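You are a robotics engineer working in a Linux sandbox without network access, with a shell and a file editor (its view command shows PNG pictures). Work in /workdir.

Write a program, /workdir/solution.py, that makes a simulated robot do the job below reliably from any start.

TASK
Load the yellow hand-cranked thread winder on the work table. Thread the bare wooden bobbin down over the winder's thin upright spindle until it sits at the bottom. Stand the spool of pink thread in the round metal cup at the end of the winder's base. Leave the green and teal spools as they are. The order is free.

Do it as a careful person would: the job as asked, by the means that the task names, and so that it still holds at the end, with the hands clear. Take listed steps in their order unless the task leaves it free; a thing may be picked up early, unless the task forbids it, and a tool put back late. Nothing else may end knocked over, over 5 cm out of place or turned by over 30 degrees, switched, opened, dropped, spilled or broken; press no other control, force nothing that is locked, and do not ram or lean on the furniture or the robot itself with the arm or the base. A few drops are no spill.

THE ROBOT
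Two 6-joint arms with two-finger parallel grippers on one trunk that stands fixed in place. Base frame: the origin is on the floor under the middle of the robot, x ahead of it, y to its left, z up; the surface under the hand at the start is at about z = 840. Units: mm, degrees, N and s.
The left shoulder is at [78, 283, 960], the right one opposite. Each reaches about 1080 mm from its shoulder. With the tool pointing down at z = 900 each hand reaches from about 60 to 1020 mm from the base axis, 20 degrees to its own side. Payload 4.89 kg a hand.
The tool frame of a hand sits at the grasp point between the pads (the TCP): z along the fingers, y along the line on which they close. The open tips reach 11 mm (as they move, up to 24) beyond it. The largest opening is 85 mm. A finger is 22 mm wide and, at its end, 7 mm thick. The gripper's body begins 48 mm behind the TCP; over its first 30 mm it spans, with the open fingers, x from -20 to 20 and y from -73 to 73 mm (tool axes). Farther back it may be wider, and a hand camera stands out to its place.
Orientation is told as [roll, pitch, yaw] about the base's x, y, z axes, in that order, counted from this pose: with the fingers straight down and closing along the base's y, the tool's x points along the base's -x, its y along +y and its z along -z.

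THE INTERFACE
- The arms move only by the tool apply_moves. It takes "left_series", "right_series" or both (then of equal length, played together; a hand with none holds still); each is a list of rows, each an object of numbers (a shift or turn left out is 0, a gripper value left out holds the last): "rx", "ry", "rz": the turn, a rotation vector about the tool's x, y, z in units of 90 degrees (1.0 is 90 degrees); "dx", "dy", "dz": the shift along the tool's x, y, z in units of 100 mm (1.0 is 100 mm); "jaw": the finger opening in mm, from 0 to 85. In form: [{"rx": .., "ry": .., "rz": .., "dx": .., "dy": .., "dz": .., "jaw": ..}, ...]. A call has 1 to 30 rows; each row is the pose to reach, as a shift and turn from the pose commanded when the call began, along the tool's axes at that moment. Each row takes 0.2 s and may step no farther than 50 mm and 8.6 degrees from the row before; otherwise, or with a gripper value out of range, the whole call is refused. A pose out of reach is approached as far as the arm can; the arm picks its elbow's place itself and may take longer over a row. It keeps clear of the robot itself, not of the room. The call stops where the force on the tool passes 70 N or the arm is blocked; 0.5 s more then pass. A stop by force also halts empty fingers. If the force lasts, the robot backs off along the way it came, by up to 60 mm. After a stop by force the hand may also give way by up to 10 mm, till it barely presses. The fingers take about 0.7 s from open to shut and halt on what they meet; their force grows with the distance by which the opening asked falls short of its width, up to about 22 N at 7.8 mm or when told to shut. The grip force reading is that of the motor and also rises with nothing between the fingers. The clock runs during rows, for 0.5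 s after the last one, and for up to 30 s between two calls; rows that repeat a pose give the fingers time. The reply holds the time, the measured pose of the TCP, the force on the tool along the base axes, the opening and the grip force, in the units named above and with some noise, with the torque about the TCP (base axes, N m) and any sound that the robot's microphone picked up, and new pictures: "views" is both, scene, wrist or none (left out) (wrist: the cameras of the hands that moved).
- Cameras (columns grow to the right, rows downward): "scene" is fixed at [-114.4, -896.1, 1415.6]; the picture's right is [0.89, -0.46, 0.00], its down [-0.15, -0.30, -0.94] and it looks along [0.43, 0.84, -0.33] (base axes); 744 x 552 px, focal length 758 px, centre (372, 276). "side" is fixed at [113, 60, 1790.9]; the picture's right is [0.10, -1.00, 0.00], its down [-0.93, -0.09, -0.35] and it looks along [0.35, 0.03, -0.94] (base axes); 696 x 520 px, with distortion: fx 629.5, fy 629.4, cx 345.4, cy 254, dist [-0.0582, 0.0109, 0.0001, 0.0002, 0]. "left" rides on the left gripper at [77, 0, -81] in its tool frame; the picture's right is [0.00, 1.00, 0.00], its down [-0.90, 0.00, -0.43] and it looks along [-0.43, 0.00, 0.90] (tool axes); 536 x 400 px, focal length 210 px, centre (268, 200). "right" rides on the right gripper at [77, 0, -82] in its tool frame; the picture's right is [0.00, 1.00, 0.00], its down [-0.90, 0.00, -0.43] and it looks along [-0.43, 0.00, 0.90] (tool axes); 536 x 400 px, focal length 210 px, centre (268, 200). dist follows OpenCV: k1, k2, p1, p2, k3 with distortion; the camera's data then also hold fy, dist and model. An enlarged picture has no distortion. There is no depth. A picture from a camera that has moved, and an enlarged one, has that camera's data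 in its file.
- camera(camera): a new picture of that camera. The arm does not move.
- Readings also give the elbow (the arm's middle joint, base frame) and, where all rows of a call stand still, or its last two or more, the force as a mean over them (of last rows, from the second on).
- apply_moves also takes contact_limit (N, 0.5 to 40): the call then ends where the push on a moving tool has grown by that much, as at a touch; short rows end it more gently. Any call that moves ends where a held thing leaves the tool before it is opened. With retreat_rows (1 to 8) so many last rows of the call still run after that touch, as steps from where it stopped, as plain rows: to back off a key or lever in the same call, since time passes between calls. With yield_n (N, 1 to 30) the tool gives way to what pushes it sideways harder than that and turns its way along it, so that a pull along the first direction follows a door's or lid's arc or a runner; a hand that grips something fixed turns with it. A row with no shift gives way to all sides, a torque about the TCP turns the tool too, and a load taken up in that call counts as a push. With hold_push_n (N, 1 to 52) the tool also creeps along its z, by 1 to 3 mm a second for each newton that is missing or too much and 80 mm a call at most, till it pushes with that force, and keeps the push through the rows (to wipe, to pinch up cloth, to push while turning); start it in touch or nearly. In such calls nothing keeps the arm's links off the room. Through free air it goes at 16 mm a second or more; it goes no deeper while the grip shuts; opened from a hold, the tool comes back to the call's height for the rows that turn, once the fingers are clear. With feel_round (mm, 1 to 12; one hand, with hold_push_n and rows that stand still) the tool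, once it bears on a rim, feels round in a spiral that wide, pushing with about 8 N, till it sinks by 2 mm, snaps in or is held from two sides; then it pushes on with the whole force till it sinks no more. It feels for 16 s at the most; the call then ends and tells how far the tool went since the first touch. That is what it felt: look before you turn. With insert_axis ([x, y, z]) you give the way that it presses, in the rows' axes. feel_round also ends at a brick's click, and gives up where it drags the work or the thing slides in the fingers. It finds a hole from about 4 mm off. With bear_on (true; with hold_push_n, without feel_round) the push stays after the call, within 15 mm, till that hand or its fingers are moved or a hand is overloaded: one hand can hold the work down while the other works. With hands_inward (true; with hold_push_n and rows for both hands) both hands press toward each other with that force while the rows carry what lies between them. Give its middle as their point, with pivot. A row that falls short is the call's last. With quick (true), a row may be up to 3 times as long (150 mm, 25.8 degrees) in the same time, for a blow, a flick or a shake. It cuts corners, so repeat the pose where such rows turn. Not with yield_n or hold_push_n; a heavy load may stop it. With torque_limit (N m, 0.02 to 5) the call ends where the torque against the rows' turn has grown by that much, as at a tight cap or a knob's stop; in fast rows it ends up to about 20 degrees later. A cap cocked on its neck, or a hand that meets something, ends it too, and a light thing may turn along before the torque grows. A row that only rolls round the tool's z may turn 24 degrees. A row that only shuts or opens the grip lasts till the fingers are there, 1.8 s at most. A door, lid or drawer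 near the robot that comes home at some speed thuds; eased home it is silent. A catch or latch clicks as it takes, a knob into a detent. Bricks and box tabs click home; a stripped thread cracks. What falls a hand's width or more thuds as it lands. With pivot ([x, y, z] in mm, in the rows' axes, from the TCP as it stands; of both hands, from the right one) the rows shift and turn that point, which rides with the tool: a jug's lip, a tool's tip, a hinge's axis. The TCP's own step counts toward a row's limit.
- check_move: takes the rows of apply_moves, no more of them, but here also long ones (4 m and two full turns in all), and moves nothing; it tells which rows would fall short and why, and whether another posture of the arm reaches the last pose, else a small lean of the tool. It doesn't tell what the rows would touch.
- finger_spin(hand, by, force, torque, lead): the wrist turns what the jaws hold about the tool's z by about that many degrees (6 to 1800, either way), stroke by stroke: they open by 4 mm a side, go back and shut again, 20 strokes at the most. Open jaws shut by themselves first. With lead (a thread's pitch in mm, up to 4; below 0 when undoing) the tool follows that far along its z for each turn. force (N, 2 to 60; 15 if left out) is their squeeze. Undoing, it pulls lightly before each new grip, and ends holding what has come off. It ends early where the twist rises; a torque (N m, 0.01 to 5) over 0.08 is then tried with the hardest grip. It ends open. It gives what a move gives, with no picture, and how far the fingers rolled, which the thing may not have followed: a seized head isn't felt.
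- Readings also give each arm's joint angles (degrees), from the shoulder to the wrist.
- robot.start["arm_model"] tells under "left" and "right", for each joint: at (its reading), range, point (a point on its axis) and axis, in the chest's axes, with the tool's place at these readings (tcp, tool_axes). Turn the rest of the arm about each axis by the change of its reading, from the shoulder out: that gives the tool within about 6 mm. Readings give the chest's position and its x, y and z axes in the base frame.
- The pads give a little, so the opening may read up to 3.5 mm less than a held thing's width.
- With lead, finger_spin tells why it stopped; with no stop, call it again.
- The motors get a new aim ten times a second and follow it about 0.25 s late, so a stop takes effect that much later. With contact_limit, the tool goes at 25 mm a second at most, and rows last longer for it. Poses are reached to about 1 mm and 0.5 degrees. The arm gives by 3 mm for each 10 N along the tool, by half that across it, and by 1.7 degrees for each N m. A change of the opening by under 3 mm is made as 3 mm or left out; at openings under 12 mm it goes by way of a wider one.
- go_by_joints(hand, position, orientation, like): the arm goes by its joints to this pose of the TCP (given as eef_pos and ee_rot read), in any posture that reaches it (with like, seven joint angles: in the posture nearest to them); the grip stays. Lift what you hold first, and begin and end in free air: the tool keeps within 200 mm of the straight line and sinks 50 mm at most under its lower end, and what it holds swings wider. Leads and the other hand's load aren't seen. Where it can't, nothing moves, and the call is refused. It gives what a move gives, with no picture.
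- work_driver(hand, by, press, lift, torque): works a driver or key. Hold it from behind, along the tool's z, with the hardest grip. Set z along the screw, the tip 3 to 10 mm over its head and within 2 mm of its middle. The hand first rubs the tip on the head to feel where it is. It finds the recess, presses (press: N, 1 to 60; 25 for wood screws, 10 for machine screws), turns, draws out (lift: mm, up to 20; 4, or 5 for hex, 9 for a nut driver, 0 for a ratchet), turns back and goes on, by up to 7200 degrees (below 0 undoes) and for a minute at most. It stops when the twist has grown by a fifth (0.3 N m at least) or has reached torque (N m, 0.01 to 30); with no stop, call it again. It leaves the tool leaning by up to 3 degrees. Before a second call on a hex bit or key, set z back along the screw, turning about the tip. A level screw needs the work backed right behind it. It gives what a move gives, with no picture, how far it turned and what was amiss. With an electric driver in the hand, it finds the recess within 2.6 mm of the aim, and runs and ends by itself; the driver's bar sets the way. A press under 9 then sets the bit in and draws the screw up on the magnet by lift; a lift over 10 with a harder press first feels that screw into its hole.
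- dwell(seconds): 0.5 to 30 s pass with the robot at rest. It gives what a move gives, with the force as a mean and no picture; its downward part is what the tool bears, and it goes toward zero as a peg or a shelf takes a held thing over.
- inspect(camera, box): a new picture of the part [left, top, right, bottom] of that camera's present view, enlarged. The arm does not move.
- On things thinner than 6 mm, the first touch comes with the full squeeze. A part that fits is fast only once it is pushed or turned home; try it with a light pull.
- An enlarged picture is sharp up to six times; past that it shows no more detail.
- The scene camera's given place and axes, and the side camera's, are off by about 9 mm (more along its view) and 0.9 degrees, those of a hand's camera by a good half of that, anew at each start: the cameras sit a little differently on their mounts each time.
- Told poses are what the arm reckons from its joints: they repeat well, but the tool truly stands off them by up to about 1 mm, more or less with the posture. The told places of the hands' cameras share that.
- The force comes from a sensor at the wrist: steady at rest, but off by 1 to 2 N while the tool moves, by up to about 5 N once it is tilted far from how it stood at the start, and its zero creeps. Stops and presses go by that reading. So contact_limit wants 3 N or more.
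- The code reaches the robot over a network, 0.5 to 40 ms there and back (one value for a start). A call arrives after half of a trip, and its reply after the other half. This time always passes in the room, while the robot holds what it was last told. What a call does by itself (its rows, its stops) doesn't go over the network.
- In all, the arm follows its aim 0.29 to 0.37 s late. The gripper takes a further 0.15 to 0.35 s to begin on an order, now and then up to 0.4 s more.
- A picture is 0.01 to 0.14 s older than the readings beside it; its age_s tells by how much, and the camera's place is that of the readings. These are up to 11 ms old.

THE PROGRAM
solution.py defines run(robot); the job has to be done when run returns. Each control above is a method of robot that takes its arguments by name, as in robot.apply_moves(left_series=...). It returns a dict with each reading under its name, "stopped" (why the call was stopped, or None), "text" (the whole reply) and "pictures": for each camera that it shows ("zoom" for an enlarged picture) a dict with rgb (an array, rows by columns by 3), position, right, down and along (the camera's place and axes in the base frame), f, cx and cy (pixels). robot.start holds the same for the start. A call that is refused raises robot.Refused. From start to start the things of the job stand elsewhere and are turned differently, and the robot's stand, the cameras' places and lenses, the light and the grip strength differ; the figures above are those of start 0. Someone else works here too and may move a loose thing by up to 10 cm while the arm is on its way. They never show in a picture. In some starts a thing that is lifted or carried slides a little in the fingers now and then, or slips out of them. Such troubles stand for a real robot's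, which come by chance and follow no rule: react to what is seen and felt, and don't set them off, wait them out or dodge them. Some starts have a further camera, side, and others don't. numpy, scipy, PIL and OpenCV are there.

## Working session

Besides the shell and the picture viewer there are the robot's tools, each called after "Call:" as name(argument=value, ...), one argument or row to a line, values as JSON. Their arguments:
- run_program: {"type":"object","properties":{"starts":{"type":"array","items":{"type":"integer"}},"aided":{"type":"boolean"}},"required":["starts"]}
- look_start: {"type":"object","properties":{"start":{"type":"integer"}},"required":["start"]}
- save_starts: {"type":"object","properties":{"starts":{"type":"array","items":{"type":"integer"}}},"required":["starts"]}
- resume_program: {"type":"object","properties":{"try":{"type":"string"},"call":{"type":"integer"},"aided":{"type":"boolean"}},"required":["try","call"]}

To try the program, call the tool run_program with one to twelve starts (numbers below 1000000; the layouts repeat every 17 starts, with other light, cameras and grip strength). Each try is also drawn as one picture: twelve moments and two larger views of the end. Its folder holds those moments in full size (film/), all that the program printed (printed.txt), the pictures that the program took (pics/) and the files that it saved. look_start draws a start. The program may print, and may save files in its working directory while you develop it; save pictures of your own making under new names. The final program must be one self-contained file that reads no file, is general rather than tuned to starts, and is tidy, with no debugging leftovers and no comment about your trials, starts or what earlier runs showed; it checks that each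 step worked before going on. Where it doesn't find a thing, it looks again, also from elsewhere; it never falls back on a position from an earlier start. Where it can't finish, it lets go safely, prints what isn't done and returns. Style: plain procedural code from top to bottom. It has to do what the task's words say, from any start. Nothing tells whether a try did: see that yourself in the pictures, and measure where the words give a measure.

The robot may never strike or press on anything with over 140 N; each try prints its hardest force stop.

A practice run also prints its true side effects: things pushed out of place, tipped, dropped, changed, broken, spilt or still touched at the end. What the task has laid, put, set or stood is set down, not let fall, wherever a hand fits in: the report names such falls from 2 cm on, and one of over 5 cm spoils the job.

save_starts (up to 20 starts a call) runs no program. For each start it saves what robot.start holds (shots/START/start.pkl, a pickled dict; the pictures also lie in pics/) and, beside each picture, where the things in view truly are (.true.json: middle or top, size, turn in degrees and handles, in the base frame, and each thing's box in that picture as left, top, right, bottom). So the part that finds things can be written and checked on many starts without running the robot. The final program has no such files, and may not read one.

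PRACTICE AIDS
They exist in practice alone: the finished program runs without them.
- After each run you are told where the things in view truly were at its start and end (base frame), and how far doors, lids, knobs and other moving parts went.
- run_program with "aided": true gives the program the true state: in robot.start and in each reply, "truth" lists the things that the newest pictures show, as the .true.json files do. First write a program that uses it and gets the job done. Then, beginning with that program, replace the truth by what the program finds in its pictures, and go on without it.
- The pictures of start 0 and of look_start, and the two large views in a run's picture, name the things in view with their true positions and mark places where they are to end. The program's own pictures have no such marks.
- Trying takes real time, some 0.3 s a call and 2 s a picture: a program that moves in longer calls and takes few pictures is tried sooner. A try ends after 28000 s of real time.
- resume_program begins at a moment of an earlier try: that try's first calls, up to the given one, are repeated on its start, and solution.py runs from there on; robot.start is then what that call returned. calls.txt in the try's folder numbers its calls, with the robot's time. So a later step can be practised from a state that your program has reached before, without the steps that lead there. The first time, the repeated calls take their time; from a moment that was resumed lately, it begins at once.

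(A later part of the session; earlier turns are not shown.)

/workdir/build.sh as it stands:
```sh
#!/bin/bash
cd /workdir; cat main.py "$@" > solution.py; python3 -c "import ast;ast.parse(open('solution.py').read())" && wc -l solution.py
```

Call:
run_program(
  starts=[80,57,71,90],
  aided=true,
)

```text
start 80: the program ran to its end; ended at 593 s after 352 calls; force stops 0; side effects: none; picture: runs/021_start80/film.png
truly, at the start (base frame, mm): wooden bobbin middle [323.0, 155.0, 860.0], turned 48.0 degrees; winder spindle top [488.0, 148.0, 916.0], turned -45.0 degrees; thread spool middle [436.0, -36.0, 865.0], turned 158.0 degrees; winder spool cup top [436.0, 200.0, 855.0], turned -45.0 degrees; winder crank middle [582.0, 77.0, 950.0], turned to -0.0 degrees (shut 0.0, open 360.0); winder spindle middle [488.0, 148.0, 914.0], turned to -0.0 degrees (shut 0.0, open 360.0); thread spool middle [578.0, -165.0, 865.0], turned 135.0 degrees; thread spool middle [617.0, -204.0, 865.0], turned 135.0 degrees
truly, at the end (base frame, mm): 
truly, parts that move: winder crank turns from 0 (shut) to 360 (open) degrees: -0 at the start, -0 to -0 on the way, 0 at the end; winder spindle turns from 0 (shut) to 360 (open) degrees: -0 at the start, -0 to 0.1 on the way, 0.1 at the end; presser foot slides from 0 (shut) to 25 (open) mm: 0 at the start, 0 to 0 on the way, 0 at the end; needle bar slides from 0 (shut) to 22 (open) mm: 0 at the start, 0 to 0 on the way, 0 at the end; work table thread top drawer slides from 0 (shut) to 350 (open) mm: 0 at the start, 0 to 0 on the way, 0 at the end
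The wooden bobbin: it is no longer where it was seen
The wooden bobbin: dropped on purpose
The wooden bobbin: it has to be stood up and taken anew
The wooden bobbin: it has to be stood up and taken anew
The wooden bobbin: it has slid too far in the fingers
The wooden bobbin: dropped on purpose
The wooden bobbin: it has to be stood up and taken anew
The pink spool: dropped on purpose
The pink spool: it has to be stood up and taken anew
The winder is loaded.

start 57: the program ran to its end; ended at 747 s after 382 calls; force stops 0; side effects: none; picture: runs/021_start57/film.png
truly, at the start (base frame, mm): wooden bobbin middle [442.0, 114.0, 860.0], turned 92.0 degrees; winder spindle top [523.0, 113.0, 916.0], turned -45.0 degrees; thread spool middle [496.0, -110.0, 865.0], turned -8.0 degrees; winder spool cup top [472.0, 165.0, 855.0], turned -45.0 degrees; winder crank middle [617.0, 41.0, 950.0], turned to -0.0 degrees (shut 0.0, open 360.0); thread spool middle [559.0, -255.0, 865.0], turned 135.0 degrees; thread spool middle [598.0, -293.0, 865.0], turned 135.0 degrees; winder spindle middle [523.0, 113.0, 914.0], turned to -0.0 degrees (shut 0.0, open 360.0); presser foot middle [882.0, -128.0, 1060.0], slid to 0.0 (shut 0.0, open 25.0); needle bar middle [867.0, -143.0, 955.0], slid to 0.0 (shut 0.0, open 22.0); button jar lid middle [834.0, 113.0, 919.0], turned -55.0 degrees
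truly, at the end (base frame, mm): wooden bobbin middle [523.0, 114.0, 936.0], turned 112.0 degrees; winder spindle top [523.0, 113.0, 916.0], turned -45.0 degrees; thread spool middle [471.0, 165.0, 881.0], turned -50.0 degrees; winder spool cup top [472.0, 165.0, 855.0], turned -45.0 degrees; winder spindle middle [523.0, 113.0, 914.0], turned to -0.1 degrees (shut 0.0, open 360.0); winder crank middle [617.0, 41.0, 950.0], turned to -0.0 degrees (shut 0.0, open 360.0); spare button middle [735.0, 212.0, 842.0], turned 155.0 degrees; button jar lid middle [834.0, 113.0, 919.0], turned -55.0 degrees; spare button middle [792.0, 198.0, 842.0], turned 135.0 degrees; button jar middle [834.0, 113.0, 881.0], turned -55.0 degrees; thread spool middle [559.0, -255.0, 865.0], turned 135.0 degrees
truly, parts that move: winder crank turns from 0 (shut) to 360 (open) degrees: -0 at the start, -0 to -0 on the way, -0 at the end; winder spindle turns from 0 (shut) to 360 (open) degrees: -0 at the start, -0.1 to -0 on the way, -0.1 at the end; presser foot slides from 0 (shut) to 25 (open) mm: 0 at the start, 0 to 0 on the way, 0 at the end; needle bar slides from 0 (shut) to 22 (open) mm: 0 at the start, 0 to 0 on the way, 0 at the end; work table thread top drawer slides from 0 (shut) to 350 (open) mm: 0 at the start, 0 to 0 on the way, 0 at the end
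The wooden bobbin: dropped on purpose
The wooden bobbin: it is no longer where it was seen
The wooden bobbin: it has to be stood up and taken anew
Setting down: stopped in row 17 (right hand): the held thing left the tool; the commanded pose is now the measured one
The wooden bobbin: it has to be stood up and taken anew
Setting down: stopped in row 25 (right hand): the held thing left the tool; the commanded pose is now the measured one
The wooden bobbin: it has to be stood up and taken anew
The wooden bobbin: dropped on purpose
The wooden bobbin: it has to be stood up and taken anew
Setting down: stopped in row 4 (right hand): the held thing left the tool; the commanded pose is now the measured one
The wooden bobbin: it has to be stood up and taken anew
The pink spool: dropped on purpose
The pink spool: it has to be stood up and taken anew
The winder is loaded.

start 71: the program ran to its end; ended at 782 s after 439 calls; force stops 0; side effects: none; picture: runs/021_start71/film.png
truly, at the start (base frame, mm): wooden bobbin middle [363.0, 83.0, 860.0], turned -143.0 degrees; winder spindle top [453.0, 113.0, 916.0], turned -45.0 degrees; thread spool middle [503.0, -91.0, 865.0], turned 112.0 degrees; winder spool cup top [401.0, 165.0, 855.0], turned -45.0 degrees; winder crank middle [547.0, 41.0, 950.0], turned to -0.0 degrees (shut 0.0, open 360.0); thread spool middle [512.0, -231.0, 865.0], turned 135.0 degrees; winder spindle middle [453.0, 113.0, 914.0], turned to -0.0 degrees (shut 0.0, open 360.0); thread spool middle [551.0, -269.0, 865.0], turned 135.0 degrees; presser foot middle [811.0, -128.0, 1060.0], slid to 0.0 (shut 0.0, open 25.0); spare button middle [665.0, 212.0, 842.0], turned 155.0 degrees; needle bar middle [796.0, -143.0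, 955.0], slid to 0.0 (shut 0.0, open 22.0)
truly, at the end (base frame, mm): 
truly, parts that move: winder crank turns from 0 (shut) to 360 (open) degrees: -0 at the start, -0.3 to -0 on the way, -0.3 at the end; winder spindle turns from 0 (shut) to 360 (open) degrees: -0 at the start, -0.8 to -0 on the way, -0.8 at the end; presser foot slides from 0 (shut) to 25 (open) mm: 0 at the start, 0 to 0 on the way, 0 at the end; needle bar slides from 0 (shut) to 22 (open) mm: 0 at the start, 0 to 0 on the way, 0 at the end
The wooden bobbin: it is no longer where it was seen
The wooden bobbin: dropped on purpose
The wooden bobbin: it has to be stood up and taken anew
The wooden bobbin: dropped on purpose
The wooden bobbin: it has to be stood up and taken anew
The pink spool: dropped on purpose
The pink spool: it has slid too far in the fingers
The pink spool: it has to be stood up and taken anew
Setting down: stopped in row 8 (right hand): the held thing left the tool; the commanded pose is now the measured one
The pink spool: it has to be stood up and taken anew
Setting down: stopped in row 20 (right hand): the held thing left the tool; the commanded pose is now the measured one
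The pink spool: it has to be stood up and taken anew
Setting down: stopped in row 17 (right hand): the held thing left the tool; the commanded pose is now the measured one
The pink spool: it has to be stood up and taken anew
The winder is loaded.

start 90: the program ran to its end; ended at 477 s after 278 calls; force stops 0; side effects: none; picture: runs/021_start90/film.png
truly, at the start (base frame, mm): wooden bobbin middle [363.0, -21.0, 860.0], turned 45.0 degrees; winder spindle top [488.0, 78.0, 916.0], turned -45.0 degrees; thread spool middle [460.0, -127.0, 865.0], turned 4.0 degrees; winder spool cup top [436.0, 129.0, 855.0], turned -45.0 degrees; winder spindle middle [488.0, 78.0, 914.0], turned to -0.0 degrees (shut 0.0, open 360.0); winder crank middle [582.0, 6.0, 950.0], turned to -0.0 degrees (shut 0.0, open 360.0); thread spool middle [527.0, -286.0, 865.0], turned 135.0 degrees; thread spool middle [566.0, -325.0, 865.0], turned 135.0 degrees; presser foot middle [847.0, -163.0, 1060.0], slid to 0.0 (shut 0.0, open 25.0); needle bar middle [832.0, -178.0, 955.0], slid to 0.0 (shut 0.0, open 22.0); spare button middle [700.0, 177.0, 842.0], turned 155.0 degrees; button jar lid middle [799.0, 78.0, 919.0], turned -55.0 degrees; spare button middle [757.0, 163.0, 842.0], turned 135.0 degrees
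truly, at the end (base frame, mm): 
truly, parts that move: winder spindle turns from 0 (shut) to 360 (open) degrees: -0 at the start, -0.4 to -0 on the way, -0.4 at the end; winder crank turns from 0 (shut) to 360 (open) degrees: -0 at the start, -0.1 to -0 on the way, -0.1 at the end; presser foot slides from 0 (shut) to 25 (open) mm: 0 at the start, 0 to 0 on the way, 0 at the end; needle bar slides from 0 (shut) to 22 (open) mm: 0 at the start, 0 to 0 on the way, 0 at the end
The wooden bobbin: dropped on purpose
The wooden bobbin: it has to be stood up and taken anew
The wooden bobbin: dropped on purpose
The pink spool: dropped on purpose
The pink spool: it has to be stood up and taken anew
The pink spool: stopped in row 4 (right hand): the held thing left the tool; the commanded pose is now the measured one
The pink spool: stopped in row 11 (right hand): the held thing left the tool; the commanded pose is now the measured one
The winder is loaded.
```

```bash
cd /workdir && python3 - <<'E'
import cv2,glob,numpy as np
ims=[]
for r in ('015_start44','021_start80','021_start71','021_start90'):
    im=cv2.imread(f'runs/{r}/film.png'); c=im[640:940,840:1080]
    c=cv2.resize(c,None,fx=1.3,fy=1.3); cv2.putText(c,r,(4,16),0,.55,(0,255,0),1); ims.append(c)
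cv2.imwrite('v/a.png',np.hstack(ims))
E
for r in 015_start44 021_start80 021_start71 021_start90; do echo $r; grep -E "^measure_winder" runs/$r/log.txt | cut -c1-60; grep -E "^examine" runs/$r/log.txt | tail -2 | sed 's/.*->//' ; done
```

```text
015_start44
measure_winder origin [487.72  77.38 840.24] u [-0.71  0.71 
 <pink spool [435.81 129.73 880.97] ax [0. 0. 1.] m 0.62 > (0.9s)
 <wooden bobbin [487.85  77.45 936.47] ax [0. 0. 1.] m 0.68 > (1.0s)
021_start80
measure_winder origin [489.11 148.83 840.23] u [-0.71  0.71 
 <pink spool [436.31 200.69 881.28] ax [0. 0. 1.] m 0.66 > (0.9s)
 <wooden bobbin [489.42 148.3  935.8 ] ax [0. 0. 1.] m 0.73 > (1.1s)
021_start71
measure_winder origin [453.96 111.95 839.81] u [-0.71  0.71 
 <pink spool [402.1  163.15 880.2 ] ax [0. 0. 1.] m 0.69 > (1.0s)
 <wooden bobbin [453.42 112.2  935.58] ax [0. 0. 1.] m 0.73 > (1.2s)
021_start90
measure_winder origin [488.85  77.88 840.12] u [-0.71  0.71 
 <pink spool [438.38 130.41 881.24] ax [0. 0. 1.] m 0.70 > (1.0s)
 <wooden bobbin [489.02  77.5  935.94] ax [0. 0. 1.] m 0.74 > (1.2s)
```

View /workdir/v/a.png

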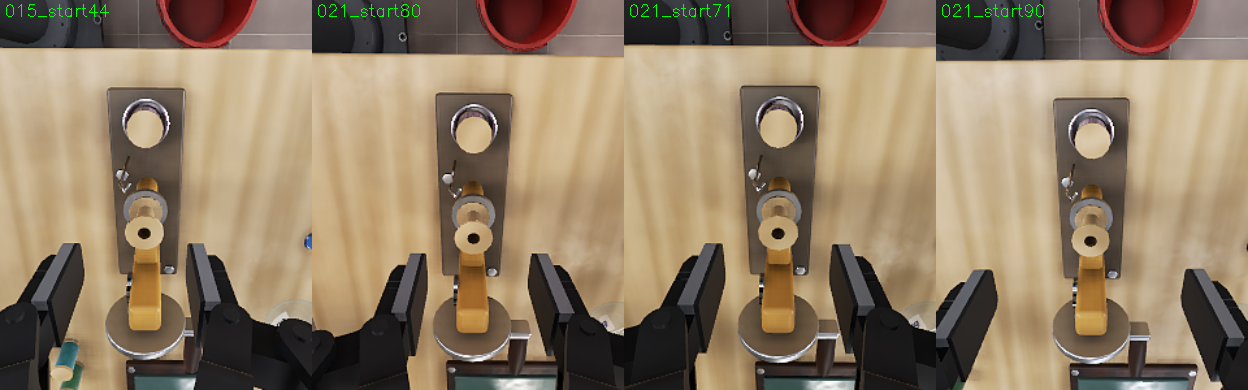

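```bash
cd /workdir && cp main.py main_v5.py && ./build.sh && md5sum solution.py main.py && awk 'length>120{print FILENAME": "FNR" too long"}' solution.py; grep -nE "open\(|truth|import |print\(|#" solution.py | cut -c1-150; python3 - <<'E'
import ast,re
s=open('solution.py').read(); t=ast.parse(s)
names=[n.name for n in t.body if isinstance(n,(ast.FunctionDef,ast.ClassDef))]+[x.id for n in t.body if isinstance(n,ast.Assign) for x in n.targets]
print('unused:',[n for n in names if len(re.findall(r'\b'+n+r'\b',s))<2])
E
```

```text
897 solution.py
626b58eb792a52586ce354775eb3d1cc  solution.py
626b58eb792a52586ce354775eb3d1cc  main.py
8:from itertools import product
9:from types import SimpleNamespace
11:import cv2
12:import numpy as np
13:from scipy.ndimage import distance_transform_edt
14:from scipy.optimize import least_squares
15:from scipy.spatial.transform import Rotation
22:# Round things: stacked cylinders (radius, from, to along the axis) and further edges (radius, height).
23:# "seat" is a place in the winder's frame: that of a part, or where a loose thing's middle has to end.
24:# "grip" is the point to hold, along the axis, and "depth" how far beyond the TCP that point should lie.
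37:# Obstacles in the winder's frame: a rectangle (two ranges), a radius added all round, and the top.
38:WINDER = [(-2000, 2000, -2000, 2000, 0, 0),  # table
39:          (-129, 106, -37.5, 37.5, 0, BASE_HEIGHT),  # base
40:          (-92, 0, -12, 12, 0, 68),  # beam
41:          (-97, -66, -15, 24, 0, 134),  # tower
42:          (-178, -96, -48, 48, 0, 155),  # wheel and crank
43:          (29, 39, 3, 19, 0, 101),  # thread guide
44:          (0, 0, 0, 0, 21, 76),  # disc
45:          (0, 0, 0, 0, 4, 94),  # spindle
46:          (73, 73, 0, 0, 23, 30)]  # cup
48:SURVEYED_AHEAD = 260.0  # what stands farther beyond the spindle is not looked at, so the hand stays short of it
59:# ---------------------------------------------------------------- geometry
111:# ---------------------------------------------------------------- pictures
291:# ---------------------------------------------------------------- the arm
368:# ---------------------------------------------------------------- keeping clear
444:# ---------------------------------------------------------------- finding the winder
512:# ---------------------------------------------------------------- finding the loose things
637:# ---------------------------------------------------------------- handling
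827:            print("Setting down:", setback)
845:                print(f"The {shape['name']} was not found.")
853:            print(f"The {shape['name']}: {setback}")
857:# ---------------------------------------------------------------- the job
871:            print("The winder:", setback)
880:        print("Not done: the winder was not found, so neither the bobbin nor the pink spool is loaded.")
897:    print("Not done: " + "; ".join(undone) + "." if undone else "The winder is loaded.")
unused: ['run']
```

Call:
run_program(
  starts=[200,201,202,203,204,205,206,207,208],
)

```text
start 200: the program ran to its end; ended at 155 s after 98 calls; force stops 0; side effects: none; picture: runs/022_start200/film.png
truly, at the start (base frame, mm): wooden bobbin middle [287.0, 30.0, 860.0], turned 38.0 degrees; winder spindle top [488.0, 78.0, 916.0], turned -45.0 degrees; thread spool middle [449.0, -156.0, 865.0], turned -100.0 degrees; winder spool cup top [436.0, 129.0, 855.0], turned -45.0 degrees; winder crank middle [582.0, 6.0, 950.0], turned to -0.0 degrees (shut 0.0, open 360.0); thread spool middle [529.0, -218.0, 865.0], turned 135.0 degrees; winder spindle middle [488.0, 78.0, 914.0], turned to -0.0 degrees (shut 0.0, open 360.0); thread spool middle [568.0, -257.0, 865.0], turned 135.0 degrees; presser foot middle [847.0, -163.0, 1060.0], slid to 0.0 (shut 0.0, open 25.0); spare button middle [700.0, 177.0, 842.0], turned 155.0 degrees
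truly, at the end (base frame, mm): wooden bobbin middle [488.0, 78.0, 936.0], turned 35.0 degrees; winder spindle top [488.0, 78.0, 916.0], turned -45.0 degrees; thread spool middle [435.0, 130.0, 881.0], turned -100.0 degrees; winder spool cup top [436.0, 129.0, 855.0], turned -45.0 degrees; winder spindle middle [488.0, 78.0, 914.0], turned to -0.3 degrees (shut 0.0, open 360.0); winder crank middle [582.0, 6.0, 950.0], turned to -0.1 degrees (shut 0.0, open 360.0); spare button middle [700.0, 177.0, 842.0], turned 155.0 degrees; button jar lid middle [799.0, 78.0, 919.0], turned -55.0 degrees; spare button middle [757.0, 163.0, 842.0], turned 135.0 degrees; thread spool middle [529.0, -218.0, 865.0], turned 135.0 degrees; button jar middle [799.0, 78.0, 881.0], turned -55.0 degrees; thread spool middle [568.0, -257.0, 865.0], turned 135.0 degrees
truly, parts that move: winder crank turns from 0 (shut) to 360 (open) degrees: -0 at the start, -0.1 to -0 on the way, -0.1 at the end; winder spindle turns from 0 (shut) to 360 (open) degrees: -0 at the start, -0.3 to -0 on the way, -0.3 at the end; presser foot slides from 0 (shut) to 25 (open) mm: 0 at the start, 0 to 0 on the way, 0 at the end; needle bar slides from 0 (shut) to 22 (open) mm: 0 at the start, 0 to 0 on the way, 0 at the end; work table thread top drawer slides from 0 (shut) to 350 (open) mm: 0 at the start, 0 to 0 on the way, 0 at the end
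The winder is loaded.

start 201: the program ran to its end; ended at 392 s after 234 calls; force stops 0; side effects: none; picture: runs/022_start201/film.png
truly, at the start (base frame, mm): wooden bobbin middle [316.0, 25.0, 860.0], turned -164.0 degrees; winder spindle top [488.0, 78.0, 916.0], turned -45.0 degrees; thread spool middle [445.0, -150.0, 865.0], turned -88.0 degrees; winder spool cup top [436.0, 129.0, 855.0], turned -45.0 degrees; winder crank middle [582.0, 6.0, 950.0], turned to -0.0 degrees (shut 0.0, open 360.0); thread spool middle [590.0, -223.0, 865.0], turned 135.0 degrees; thread spool middle [629.0, -262.0, 865.0], turned 135.0 degrees; presser foot middle [847.0, -163.0, 1060.0], slid to 0.0 (shut 0.0, open 25.0); winder spindle middle [488.0, 78.0, 914.0], turned to -0.0 degrees (shut 0.0, open 360.0); needle bar middle [832.0, -178.0, 955.0], slid to 0.0 (shut 0.0, open 22.0); button jar lid middle [799.0, 78.0, 919.0], turned -55.0 degrees; spare button middle [700.0, 177.0, 842.0], turned 155.0 degrees
truly, at the end (base frame, mm): wooden bobbin middle [488.0, 77.0, 936.0], turned 123.0 degrees; winder spindle top [488.0, 78.0, 916.0], turned -45.0 degrees; thread spool middle [436.0, 129.0, 881.0], turned -81.0 degrees; winder spool cup top [436.0, 129.0, 855.0], turned -45.0 degrees; winder spindle middle [488.0, 78.0, 914.0], turned to -0.3 degrees (shut 0.0, open 360.0); winder crank middle [582.0, 6.0, 950.0], turned to -0.1 degrees (shut 0.0, open 360.0); spare button middle [700.0, 177.0, 842.0], turned 155.0 degrees; button jar lid middle [799.0, 78.0, 919.0], turned -55.0 degrees; spare button middle [757.0, 163.0, 842.0], turned 135.0 degrees; button jar middle [799.0, 78.0, 881.0], turned -55.0 degrees; thread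 spool middle [590.0, -223.0, 865.0], turned 135.0 degrees
truly, parts that move: winder crank turns from 0 (shut) to 360 (open) degrees: -0 at the start, -0.1 to -0 on the way, -0.1 at the end; presser foot slides from 0 (shut) to 25 (open) mm: 0 at the start, 0 to 0 on the way, 0 at the end; winder spindle turns from 0 (shut) to 360 (open) degrees: -0 at the start, -0.3 to -0 on the way, -0.3 at the end; needle bar slides from 0 (shut) to 22 (open) mm: 0 at the start, 0 to 0 on the way, 0 at the end; work table thread top drawer slides from 0 (shut) to 350 (open) mm: 0 at the start, 0 to 0 on the way, 0 at the end
The wooden bobbin: it is no longer where it was seen
The wooden bobbin: stopped in row 10 (right hand): the held thing left the tool; the commanded pose is now the measured one
The wooden bobbin: it has to be stood up and taken anew
Setting down: stopped in row 14 (right hand): the held thing left the tool; the commanded pose is now the measured one
The wooden bobbin: it has to be stood up and taken anew
The wooden bobbin: stopped in row 8 (right hand): the held thing left the tool; the commanded pose is now the measured one
The winder is loaded.

start 202: the program ran to its end; ended at 179 s after 117 calls; force stops 0; side effects: none; picture: runs/022_start202/film.png
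truly, at the start (base frame, mm): wooden bobbin middle [344.0, -55.0, 860.0], turned 149.0 degrees; winder spindle top [523.0, 42.0, 916.0], turned -45.0 degrees; thread spool middle [509.0, -98.0, 865.0], turned 105.0 degrees; winder spool cup top [472.0, 94.0, 855.0], turned -45.0 degrees; winder spindle middle [523.0, 42.0, 914.0], turned to -0.0 degrees (shut 0.0, open 360.0); winder crank middle [617.0, -29.0, 950.0], turned to -0.0 degrees (shut 0.0, open 360.0); thread spool middle [638.0, -246.0, 865.0], turned 135.0 degrees; spare button middle [735.0, 141.0, 842.0], turned 155.0 degrees
truly, at the end (base frame, mm): wooden bobbin middle [523.0, 42.0, 936.0], turned 150.0 degrees; winder spindle top [523.0, 42.0, 916.0], turned -45.0 degrees; thread spool middle [471.0, 94.0, 881.0], turned 70.0 degrees; winder spool cup top [472.0, 94.0, 855.0], turned -45.0 degrees; winder spindle middle [523.0, 42.0, 914.0], turned to -0.0 degrees (shut 0.0, open 360.0); winder crank middle [617.0, -29.0, 950.0], turned to -0.0 degrees (shut 0.0, open 360.0); spare button middle [735.0, 141.0, 842.0], turned 155.0 degrees; button jar lid middle [834.0, 42.0, 919.0], turned -55.0 degrees; spare button middle [792.0, 127.0, 842.0], turned 135.0 degrees; button jar middle [834.0, 42.0, 881.0], turned -55.0 degrees; thread spool middle [638.0, -246.0, 865.0], turned 135.0 degrees; thread spool middle [677.0, -285.0, 865.0], turned 135.0 degrees
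truly, parts that move: winder spindle turns from 0 (shut) to 360 (open) degrees: -0 at the start, -0 to -0 on the way, -0 at the end; winder crank turns from 0 (shut) to 360 (open) degrees: -0 at the start, -0 to -0 on the way, -0 at the end; presser foot slides from 0 (shut) to 25 (open) mm: 0 at the start, 0 to 0 on the way, 0 at the end; needle bar slides from 0 (shut) to 22 (open) mm: 0 at the start, 0 to 0 on the way, 0 at the end
The wooden bobbin: it is no longer where it was seen
The winder is loaded.

start 203: the program ran to its end; ended at 174 s after 117 calls; force stops 0; side effects: none; picture: runs/022_start203/film.png
truly, at the start (base frame, mm): wooden bobbin middle [294.0, 24.0, 860.0], turned -156.0 degrees; winder spindle top [523.0, 113.0, 916.0], turned -45.0 degrees; thread spool middle [478.0, -82.0, 865.0], turned -9.0 degrees; winder spool cup top [472.0, 165.0, 855.0], turned -45.0 degrees; winder spindle middle [523.0, 113.0, 914.0], turned to -0.0 degrees (shut 0.0, open 360.0); winder crank middle [617.0, 41.0, 950.0], turned to -0.0 degrees (shut 0.0, open 360.0); spare button middle [735.0, 212.0, 842.0], turned 155.0 degrees; button jar lid middle [834.0, 113.0, 919.0], turned -55.0 degrees; spare button middle [792.0, 198.0, 842.0], turned 135.0 degrees; thread spool middle [634.0, -179.0, 865.0], turned 135.0 degrees; button jar middle [834.0, 113.0, 881.0], turned -55.0 degrees
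truly, at the end (base frame, mm): wooden bobbin middle [524.0, 113.0, 936.0], turned -158.0 degrees; winder spindle top [523.0, 113.0, 916.0], turned -45.0 degrees; thread spool middle [472.0, 165.0, 881.0], turned -9.0 degrees; winder spool cup top [472.0, 165.0, 855.0], turned -45.0 degrees; winder spindle middle [523.0, 113.0, 914.0], turned to -0.6 degrees (shut 0.0, open 360.0); winder crank middle [617.0, 41.0, 950.0], turned to -0.2 degrees (shut 0.0, open 360.0); spare button middle [735.0, 212.0, 842.0], turned 155.0 degrees; button jar lid middle [834.0, 113.0, 919.0], turned -55.0 degrees; spare button middle [792.0, 198.0, 842.0], turned 135.0 degrees; button jar middle [834.0, 113.0, 881.0], turned -55.0 degrees; thread spool middle [634.0, -179.0, 865.0], turned 135.0 degrees; thread spool middle [673.0, -218.0, 865.0], turned 135.0 degrees
truly, parts that move: winder spindle turns from 0 (shut) to 360 (open) degrees: -0 at the start, -0.6 to -0 on the way, -0.6 at the end; winder crank turns from 0 (shut) to 360 (open) degrees: -0 at the start, -0.2 to -0 on the way, -0.2 at the end; presser foot slides from 0 (shut) to 25 (open) mm: 0 at the start, 0 to 0 on the way, 0 at the end; needle bar slides from 0 (shut) to 22 (open) mm: 0 at the start, 0 to 0 on the way, 0 at the end; work table thread top drawer slides from 0 (shut) to 350 (open) mm: 0 at the start, 0 to 0 on the way, 0 at the end
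The pink spool: it is no longer where it was seen
The winder is loaded.

start 204: the program ran to its end; ended at 148 s after 98 calls; force stops 0; side effects: none; picture: runs/022_start204/film.png
truly, at the start (base frame, mm): wooden bobbin middle [428.0, 95.0, 860.0], turned 174.0 degrees; winder spindle top [523.0, 113.0, 916.0], turned -45.0 degrees; thread spool middle [416.0, -111.0, 865.0], turned -105.0 degrees; winder spool cup top [472.0, 165.0, 855.0], turned -45.0 degrees; winder crank middle [617.0, 41.0, 950.0], turned to -0.0 degrees (shut 0.0, open 360.0); thread spool middle [623.0, -190.0, 865.0], turned 135.0 degrees; thread spool middle [662.0, -229.0, 865.0], turned 135.0 degrees; winder spindle middle [523.0, 113.0, 914.0], turned to -0.0 degrees (shut 0.0, open 360.0); presser foot middle [882.0, -128.0, 1060.0], slid to 0.0 (shut 0.0, open 25.0); spare button middle [735.0, 212.0, 842.0], turned 155.0 degrees; needle bar middle [867.0, -143.0, 955.0], slid to 0.0 (shut 0.0, open 22.0); spare button middle [792.0, 198.0, 842.0], turned 135.0 degrees; button jar lid middle [834.0, 113.0, 919.0], turned -55.0 degrees
truly, at the end (base frame, mm): wooden bobbin middle [523.0, 113.0, 936.0], turned 129.0 degrees; winder spindle top [523.0, 113.0, 916.0], turned -45.0 degrees; thread spool middle [470.0, 165.0, 881.0], turned -105.0 degrees; winder spool cup top [472.0, 165.0, 855.0], turned -45.0 degrees; winder spindle middle [523.0, 113.0, 914.0], turned to -0.1 degrees (shut 0.0, open 360.0); winder crank middle [617.0, 41.0, 950.0], turned to -0.0 degrees (shut 0.0, open 360.0); spare button middle [735.0, 212.0, 842.0], turned 155.0 degrees; button jar lid middle [834.0, 113.0, 919.0], turned -55.0 degrees; spare button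 middle [792.0, 198.0, 842.0], turned 135.0 degrees; button jar middle [834.0, 113.0, 881.0], turned -55.0 degrees; thread spool middle [623.0, -190.0, 865.0], turned 135.0 degrees
truly, parts that move: winder crank turns from 0 (shut) to 360 (open) degrees: -0 at the start, -0 to -0 on the way, -0 at the end; winder spindle turns from 0 (shut) to 360 (open) degrees: -0 at the start, -0.1 to -0 on the way, -0.1 at the end; presser foot slides from 0 (shut) to 25 (open) mm: 0 at the start, 0 to 0 on the way, 0 at the end; needle bar slides from 0 (shut) to 22 (open) mm: 0 at the start, 0 to 0 on the way, 0 at the end; work table thread top drawer slides from 0 (shut) to 350 (open) mm: 0 at the start, 0 to 0 on the way, 0 at the end
The winder is loaded.

start 205: the program ran to its end; ended at 158 s after 98 calls; force stops 0; side effects: none; picture: runs/022_start205/film.png
truly, at the start (base frame, mm): wooden bobbin middle [267.0, 13.0, 860.0], turned -43.0 degrees; winder spindle top [488.0, 78.0, 916.0], turned -45.0 degrees; thread spool middle [414.0, -123.0, 865.0], turned -7.0 degrees; winder spool cup top [436.0, 129.0, 855.0], turned -45.0 degrees; winder crank middle [582.0, 6.0, 950.0], turned to -0.0 degrees (shut 0.0, open 360.0); thread spool middle [530.0, -283.0, 865.0], turned 135.0 degrees; thread spool middle [569.0, -322.0, 865.0], turned 135.0 degrees; presser foot middle [847.0, -163.0, 1060.0], slid to 0.0 (shut 0.0, open 25.0); winder spindle middle [488.0, 78.0, 914.0], turned to -0.0 degrees (shut 0.0, open 360.0); needle bar middle [832.0, -178.0, 955.0], slid to 0.0 (shut 0.0, open 22.0); button jar lid middle [799.0, 78.0, 919.0], turned -55.0 degrees
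truly, at the end (base frame, mm): wooden bobbin middle [488.0, 77.0, 936.0], turned -43.0 degrees; winder spindle top [488.0, 78.0, 916.0], turned -45.0 degrees; thread spool middle [436.0, 130.0, 881.0], turned -7.0 degrees; winder spool cup top [436.0, 129.0, 855.0], turned -45.0 degrees; winder spindle middle [488.0, 78.0, 914.0], turned to -0.6 degrees (shut 0.0, open 360.0); winder crank middle [582.0, 6.0, 950.0], turned to -0.2 degrees (shut 0.0, open 360.0); spare button middle [700.0, 177.0, 842.0], turned 155.0 degrees; button jar lid middle [799.0, 78.0, 919.0], turned -55.0 degrees; spare button middle [757.0, 163.0, 842.0], turned 135.0 degrees; button jar middle [799.0, 78.0, 881.0], turned -55.0 degrees; thread spool middle [530.0, -283.0, 865.0], turned 135.0 degrees
truly, parts that move: winder crank turns from 0 (shut) to 360 (open) degrees: -0 at the start, -0.2 to -0 on the way, -0.2 at the end; presser foot slides from 0 (shut) to 25 (open) mm: 0 at the start, 0 to 0 on the way, 0 at the end; winder spindle turns from 0 (shut) to 360 (open) degrees: -0 at the start, -0.6 to -0 on the way, -0.6 at the end; needle bar slides from 0 (shut) to 22 (open) mm: 0 at the start, 0 to 0 on the way, 0 at the end; work table thread top drawer slides from 0 (shut) to 350 (open) mm: 0 at the start, 0 to 0 on the way, 0 at the end
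The winder is loaded.

start 206: the program ran to its end; ended at 368 s after 215 calls; force stops 0; side effects: none; picture: runs/022_start206/film.png
truly, at the start (base frame, mm): wooden bobbin middle [226.0, 17.0, 860.0], turned -78.0 degrees; winder spindle top [453.0, 113.0, 916.0], turned -45.0 degrees; thread spool middle [426.0, -114.0, 865.0], turned 84.0 degrees; winder spool cup top [401.0, 165.0, 855.0], turned -45.0 degrees; winder spindle middle [453.0, 113.0, 914.0], turned to -0.0 degrees (shut 0.0, open 360.0); thread spool middle [525.0, -214.0, 865.0], turned 135.0 degrees; winder crank middle [547.0, 41.0, 950.0], turned to -0.0 degrees (shut 0.0, open 360.0); thread spool middle [486.0, -175.0, 865.0], turned 135.0 degrees; presser foot middle [811.0, -128.0, 1060.0], slid to 0.0 (shut 0.0, open 25.0); needle bar middle [796.0, -143.0, 955.0], slid to 0.0 (shut 0.0, open 22.0); spare button middle [665.0, 212.0, 842.0], turned 155.0 degrees; button jar lid middle [764.0, 113.0, 919.0], turned -55.0 degrees; spare button middle [721.0, 198.0, 842.0], turned 135.0 degrees; button jar middle [764.0, 113.0, 881.0], turned -55.0 degrees
truly, at the end (base frame, mm): wooden bobbin middle [453.0, 114.0, 936.0], turned -145.0 degrees; winder spindle top [453.0, 113.0, 916.0], turned -45.0 degrees; thread spool middle [400.0, 164.0, 881.0], turned 84.0 degrees; winder spool cup top [401.0, 165.0, 855.0], turned -45.0 degrees; winder spindle middle [453.0, 113.0, 914.0], turned to -0.1 degrees (shut 0.0, open 360.0); winder crank middle [547.0, 41.0, 950.0], turned to -0.0 degrees (shut 0.0, open 360.0); spare button middle [665.0, 212.0, 842.0], turned 155.0 degrees; button jar lid middle [764.0, 113.0, 919.0], turned -55.0 degrees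; spare button middle [721.0, 198.0, 842.0], turned 135.0 degrees; thread spool middle [486.0, -175.0, 865.0], turned 135.0 degrees; button jar middle [764.0, 113.0, 881.0], turned -55.0 degrees; thread spool middle [525.0, -214.0, 865.0], turned 135.0 degrees
truly, parts that move: winder spindle turns from 0 (shut) to 360 (open) degrees: -0 at the start, -0.1 to -0 on the way, -0.1 at the end; winder crank turns from 0 (shut) to 360 (open) degrees: -0 at the start, -0 to -0 on the way, -0 at the end; presser foot slides from 0 (shut) to 25 (open) mm: 0 at the start, 0 to 0 on the way, 0 at the end; needle bar slides from 0 (shut) to 22 (open) mm: 0 at the start, 0 to 0 on the way, 0 at the end; work table thread top drawer slides from 0 (shut) to 350 (open) mm: 0 at the start, 0 to 0 on the way, 0 at the end
The wooden bobbin: stopped in row 8 (right hand): the held thing left the tool; the commanded pose is now the measured one
The wooden bobbin: it has to be stood up and taken anew
Setting down: stopped in row 7 (right hand): the held thing left the tool; the commanded pose is now the measured one
The wooden bobbin: it has to be stood up and taken anew
The wooden bobbin: stopped in row 13 (right hand): the held thing left the tool; the commanded pose is now the measured one
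The winder is loaded.

start 207: the program ran to its end; ended at 193 s after 119 calls; force stops 0; side effects: none; picture: runs/022_start207/film.png
truly, at the start (base frame, mm): wooden bobbin middle [363.0, 83.0, 860.0], turned -143.0 degrees; winder spindle top [453.0, 113.0, 916.0], turned -45.0 degrees; thread spool middle [503.0, -91.0, 865.0], turned 112.0 degrees; winder spool cup top [401.0, 165.0, 855.0], turned -45.0 degrees; winder crank middle [547.0, 41.0, 950.0], turned to -0.0 degrees (shut 0.0, open 360.0); presser foot middle [811.0, -128.0, 1060.0], slid to 0.0 (shut 0.0, open 25.0); thread spool middle [512.0, -231.0, 865.0], turned 135.0 degrees; thread spool middle [551.0, -269.0, 865.0], turned 135.0 degrees; needle bar middle [796.0, -143.0, 955.0], slid to 0.0 (shut 0.0, open 22.0); winder spindle middle [453.0, 113.0, 914.0], turned to -0.0 degrees (shut 0.0, open 360.0); spare button middle [665.0, 212.0, 842.0], turned 155.0 degrees; button jar lid middle [764.0, 113.0, 919.0], turned -55.0 degrees; spare button middle [721.0, 198.0, 842.0], turned 135.0 degrees; button jar middle [764.0, 113.0, 881.0], turned -55.0 degrees
truly, at the end (base frame, mm): wooden bobbin middle [452.0, 113.0, 936.0], turned -172.0 degrees; winder spindle top [453.0, 113.0, 916.0], turned -45.0 degrees; thread spool middle [400.0, 165.0, 881.0], turned 118.0 degrees; winder spool cup top [401.0, 165.0, 855.0], turned -45.0 degrees; winder spindle middle [453.0, 113.0, 914.0], turned to 0.2 degrees (shut 0.0, open 360.0); winder crank middle [547.0, 41.0, 950.0], turned to 0.1 degrees (shut 0.0, open 360.0); spare button middle [665.0, 212.0, 842.0], turned 155.0 degrees; button jar lid middle [764.0, 113.0, 919.0], turned -55.0 degrees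; spare button middle [721.0, 198.0, 842.0], turned 135.0 degrees; button jar middle [764.0, 113.0, 881.0], turned -55.0 degrees; thread spool middle [512.0, -231.0, 865.0], turned 135.0 degrees
truly, parts that move: winder crank turns from 0 (shut) to 360 (open) degrees: -0 at the start, -0 to 0.1 on the way, 0.1 at the end; presser foot slides from 0 (shut) to 25 (open) mm: 0 at the start, 0 to 0 on the way, 0 at the end; needle bar slides from 0 (shut) to 22 (open) mm: 0 at the start, 0 to 0 on the way, 0 at the end; winder spindle turns from 0 (shut) to 360 (open) degrees: -0 at the start, -0 to 0.3 on the way, 0.2 at the end; sewing machine stitch length dial turns from 0 (shut) to 120 (open) degrees: 0 at the start, 0 to 0 on the way, 0 at the end
The pink spool: it is no longer where it was seen
The winder is loaded.

start 208: the program ran to its end; ended at 176 s after 117 calls; force stops 0; side effects: none; picture: runs/022_start208/film.png
truly, at the start (base frame, mm): wooden bobbin middle [340.0, -23.0, 860.0], turned -91.0 degrees; winder spindle top [488.0, 78.0, 916.0], turned -45.0 degrees; thread spool middle [425.0, -136.0, 865.0], turned -2.0 degrees; winder spool cup top [436.0, 129.0, 855.0], turned -45.0 degrees; winder spindle middle [488.0, 78.0, 914.0], turned to -0.0 degrees (shut 0.0, open 360.0); winder crank middle [582.0, 6.0, 950.0], turned to -0.0 degrees (shut 0.0, open 360.0); thread spool middle [536.0, -277.0, 865.0], turned 135.0 degrees; thread spool middle [575.0, -316.0, 865.0], turned 135.0 degrees; presser foot middle [847.0, -163.0, 1060.0], slid to 0.0 (shut 0.0, open 25.0); needle bar middle [832.0, -178.0, 955.0], slid to 0.0 (shut 0.0, open 22.0); spare button middle [700.0, 177.0, 842.0], turned 155.0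 degrees; spare button middle [757.0, 163.0, 842.0], turned 135.0 degrees; button jar lid middle [799.0, 78.0, 919.0], turned -55.0 degrees; button jar middle [799.0, 78.0, 881.0], turned -55.0 degrees
truly, at the end (base frame, mm): wooden bobbin middle [488.0, 77.0, 936.0], turned -91.0 degrees; winder spindle top [488.0, 78.0, 916.0], turned -45.0 degrees; thread spool middle [436.0, 129.0, 881.0], turned -4.0 degrees; winder spool cup top [436.0, 129.0, 855.0], turned -45.0 degrees; winder spindle middle [488.0, 78.0, 914.0], turned to -0.1 degrees (shut 0.0, open 360.0); winder crank middle [582.0, 6.0, 950.0], turned to -0.0 degrees (shut 0.0, open 360.0); spare button middle [700.0, 177.0, 842.0], turned 155.0 degrees; button jar lid middle [799.0, 78.0, 919.0], turned -55.0 degrees; spare button middle [757.0, 163.0, 842.0], turned 135.0 degrees; button jar middle [799.0, 78.0, 881.0], turned -55.0 degrees; thread spool middle [536.0, -277.0, 865.0], turned 135.0 degrees
truly, parts that move: winder spindle turns from 0 (shut) to 360 (open) degrees: -0 at the start, -0.1 to -0 on the way, -0.1 at the end; winder crank turns from 0 (shut) to 360 (open) degrees: -0 at the start, -0 to -0 on the way, -0 at the end; presser foot slides from 0 (shut) to 25 (open) mm: 0 at the start, 0 to 0 on the way, 0 at the end; needle bar slides from 0 (shut) to 22 (open) mm: 0 at the start, 0 to 0 on the way, 0 at the end; work table thread top drawer slides from 0 (shut) to 350 (open) mm: 0 at the start, 0 to 0 on the way, 0 at the end
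The pink spool: it is no longer where it was seen
The winder is loaded.
```

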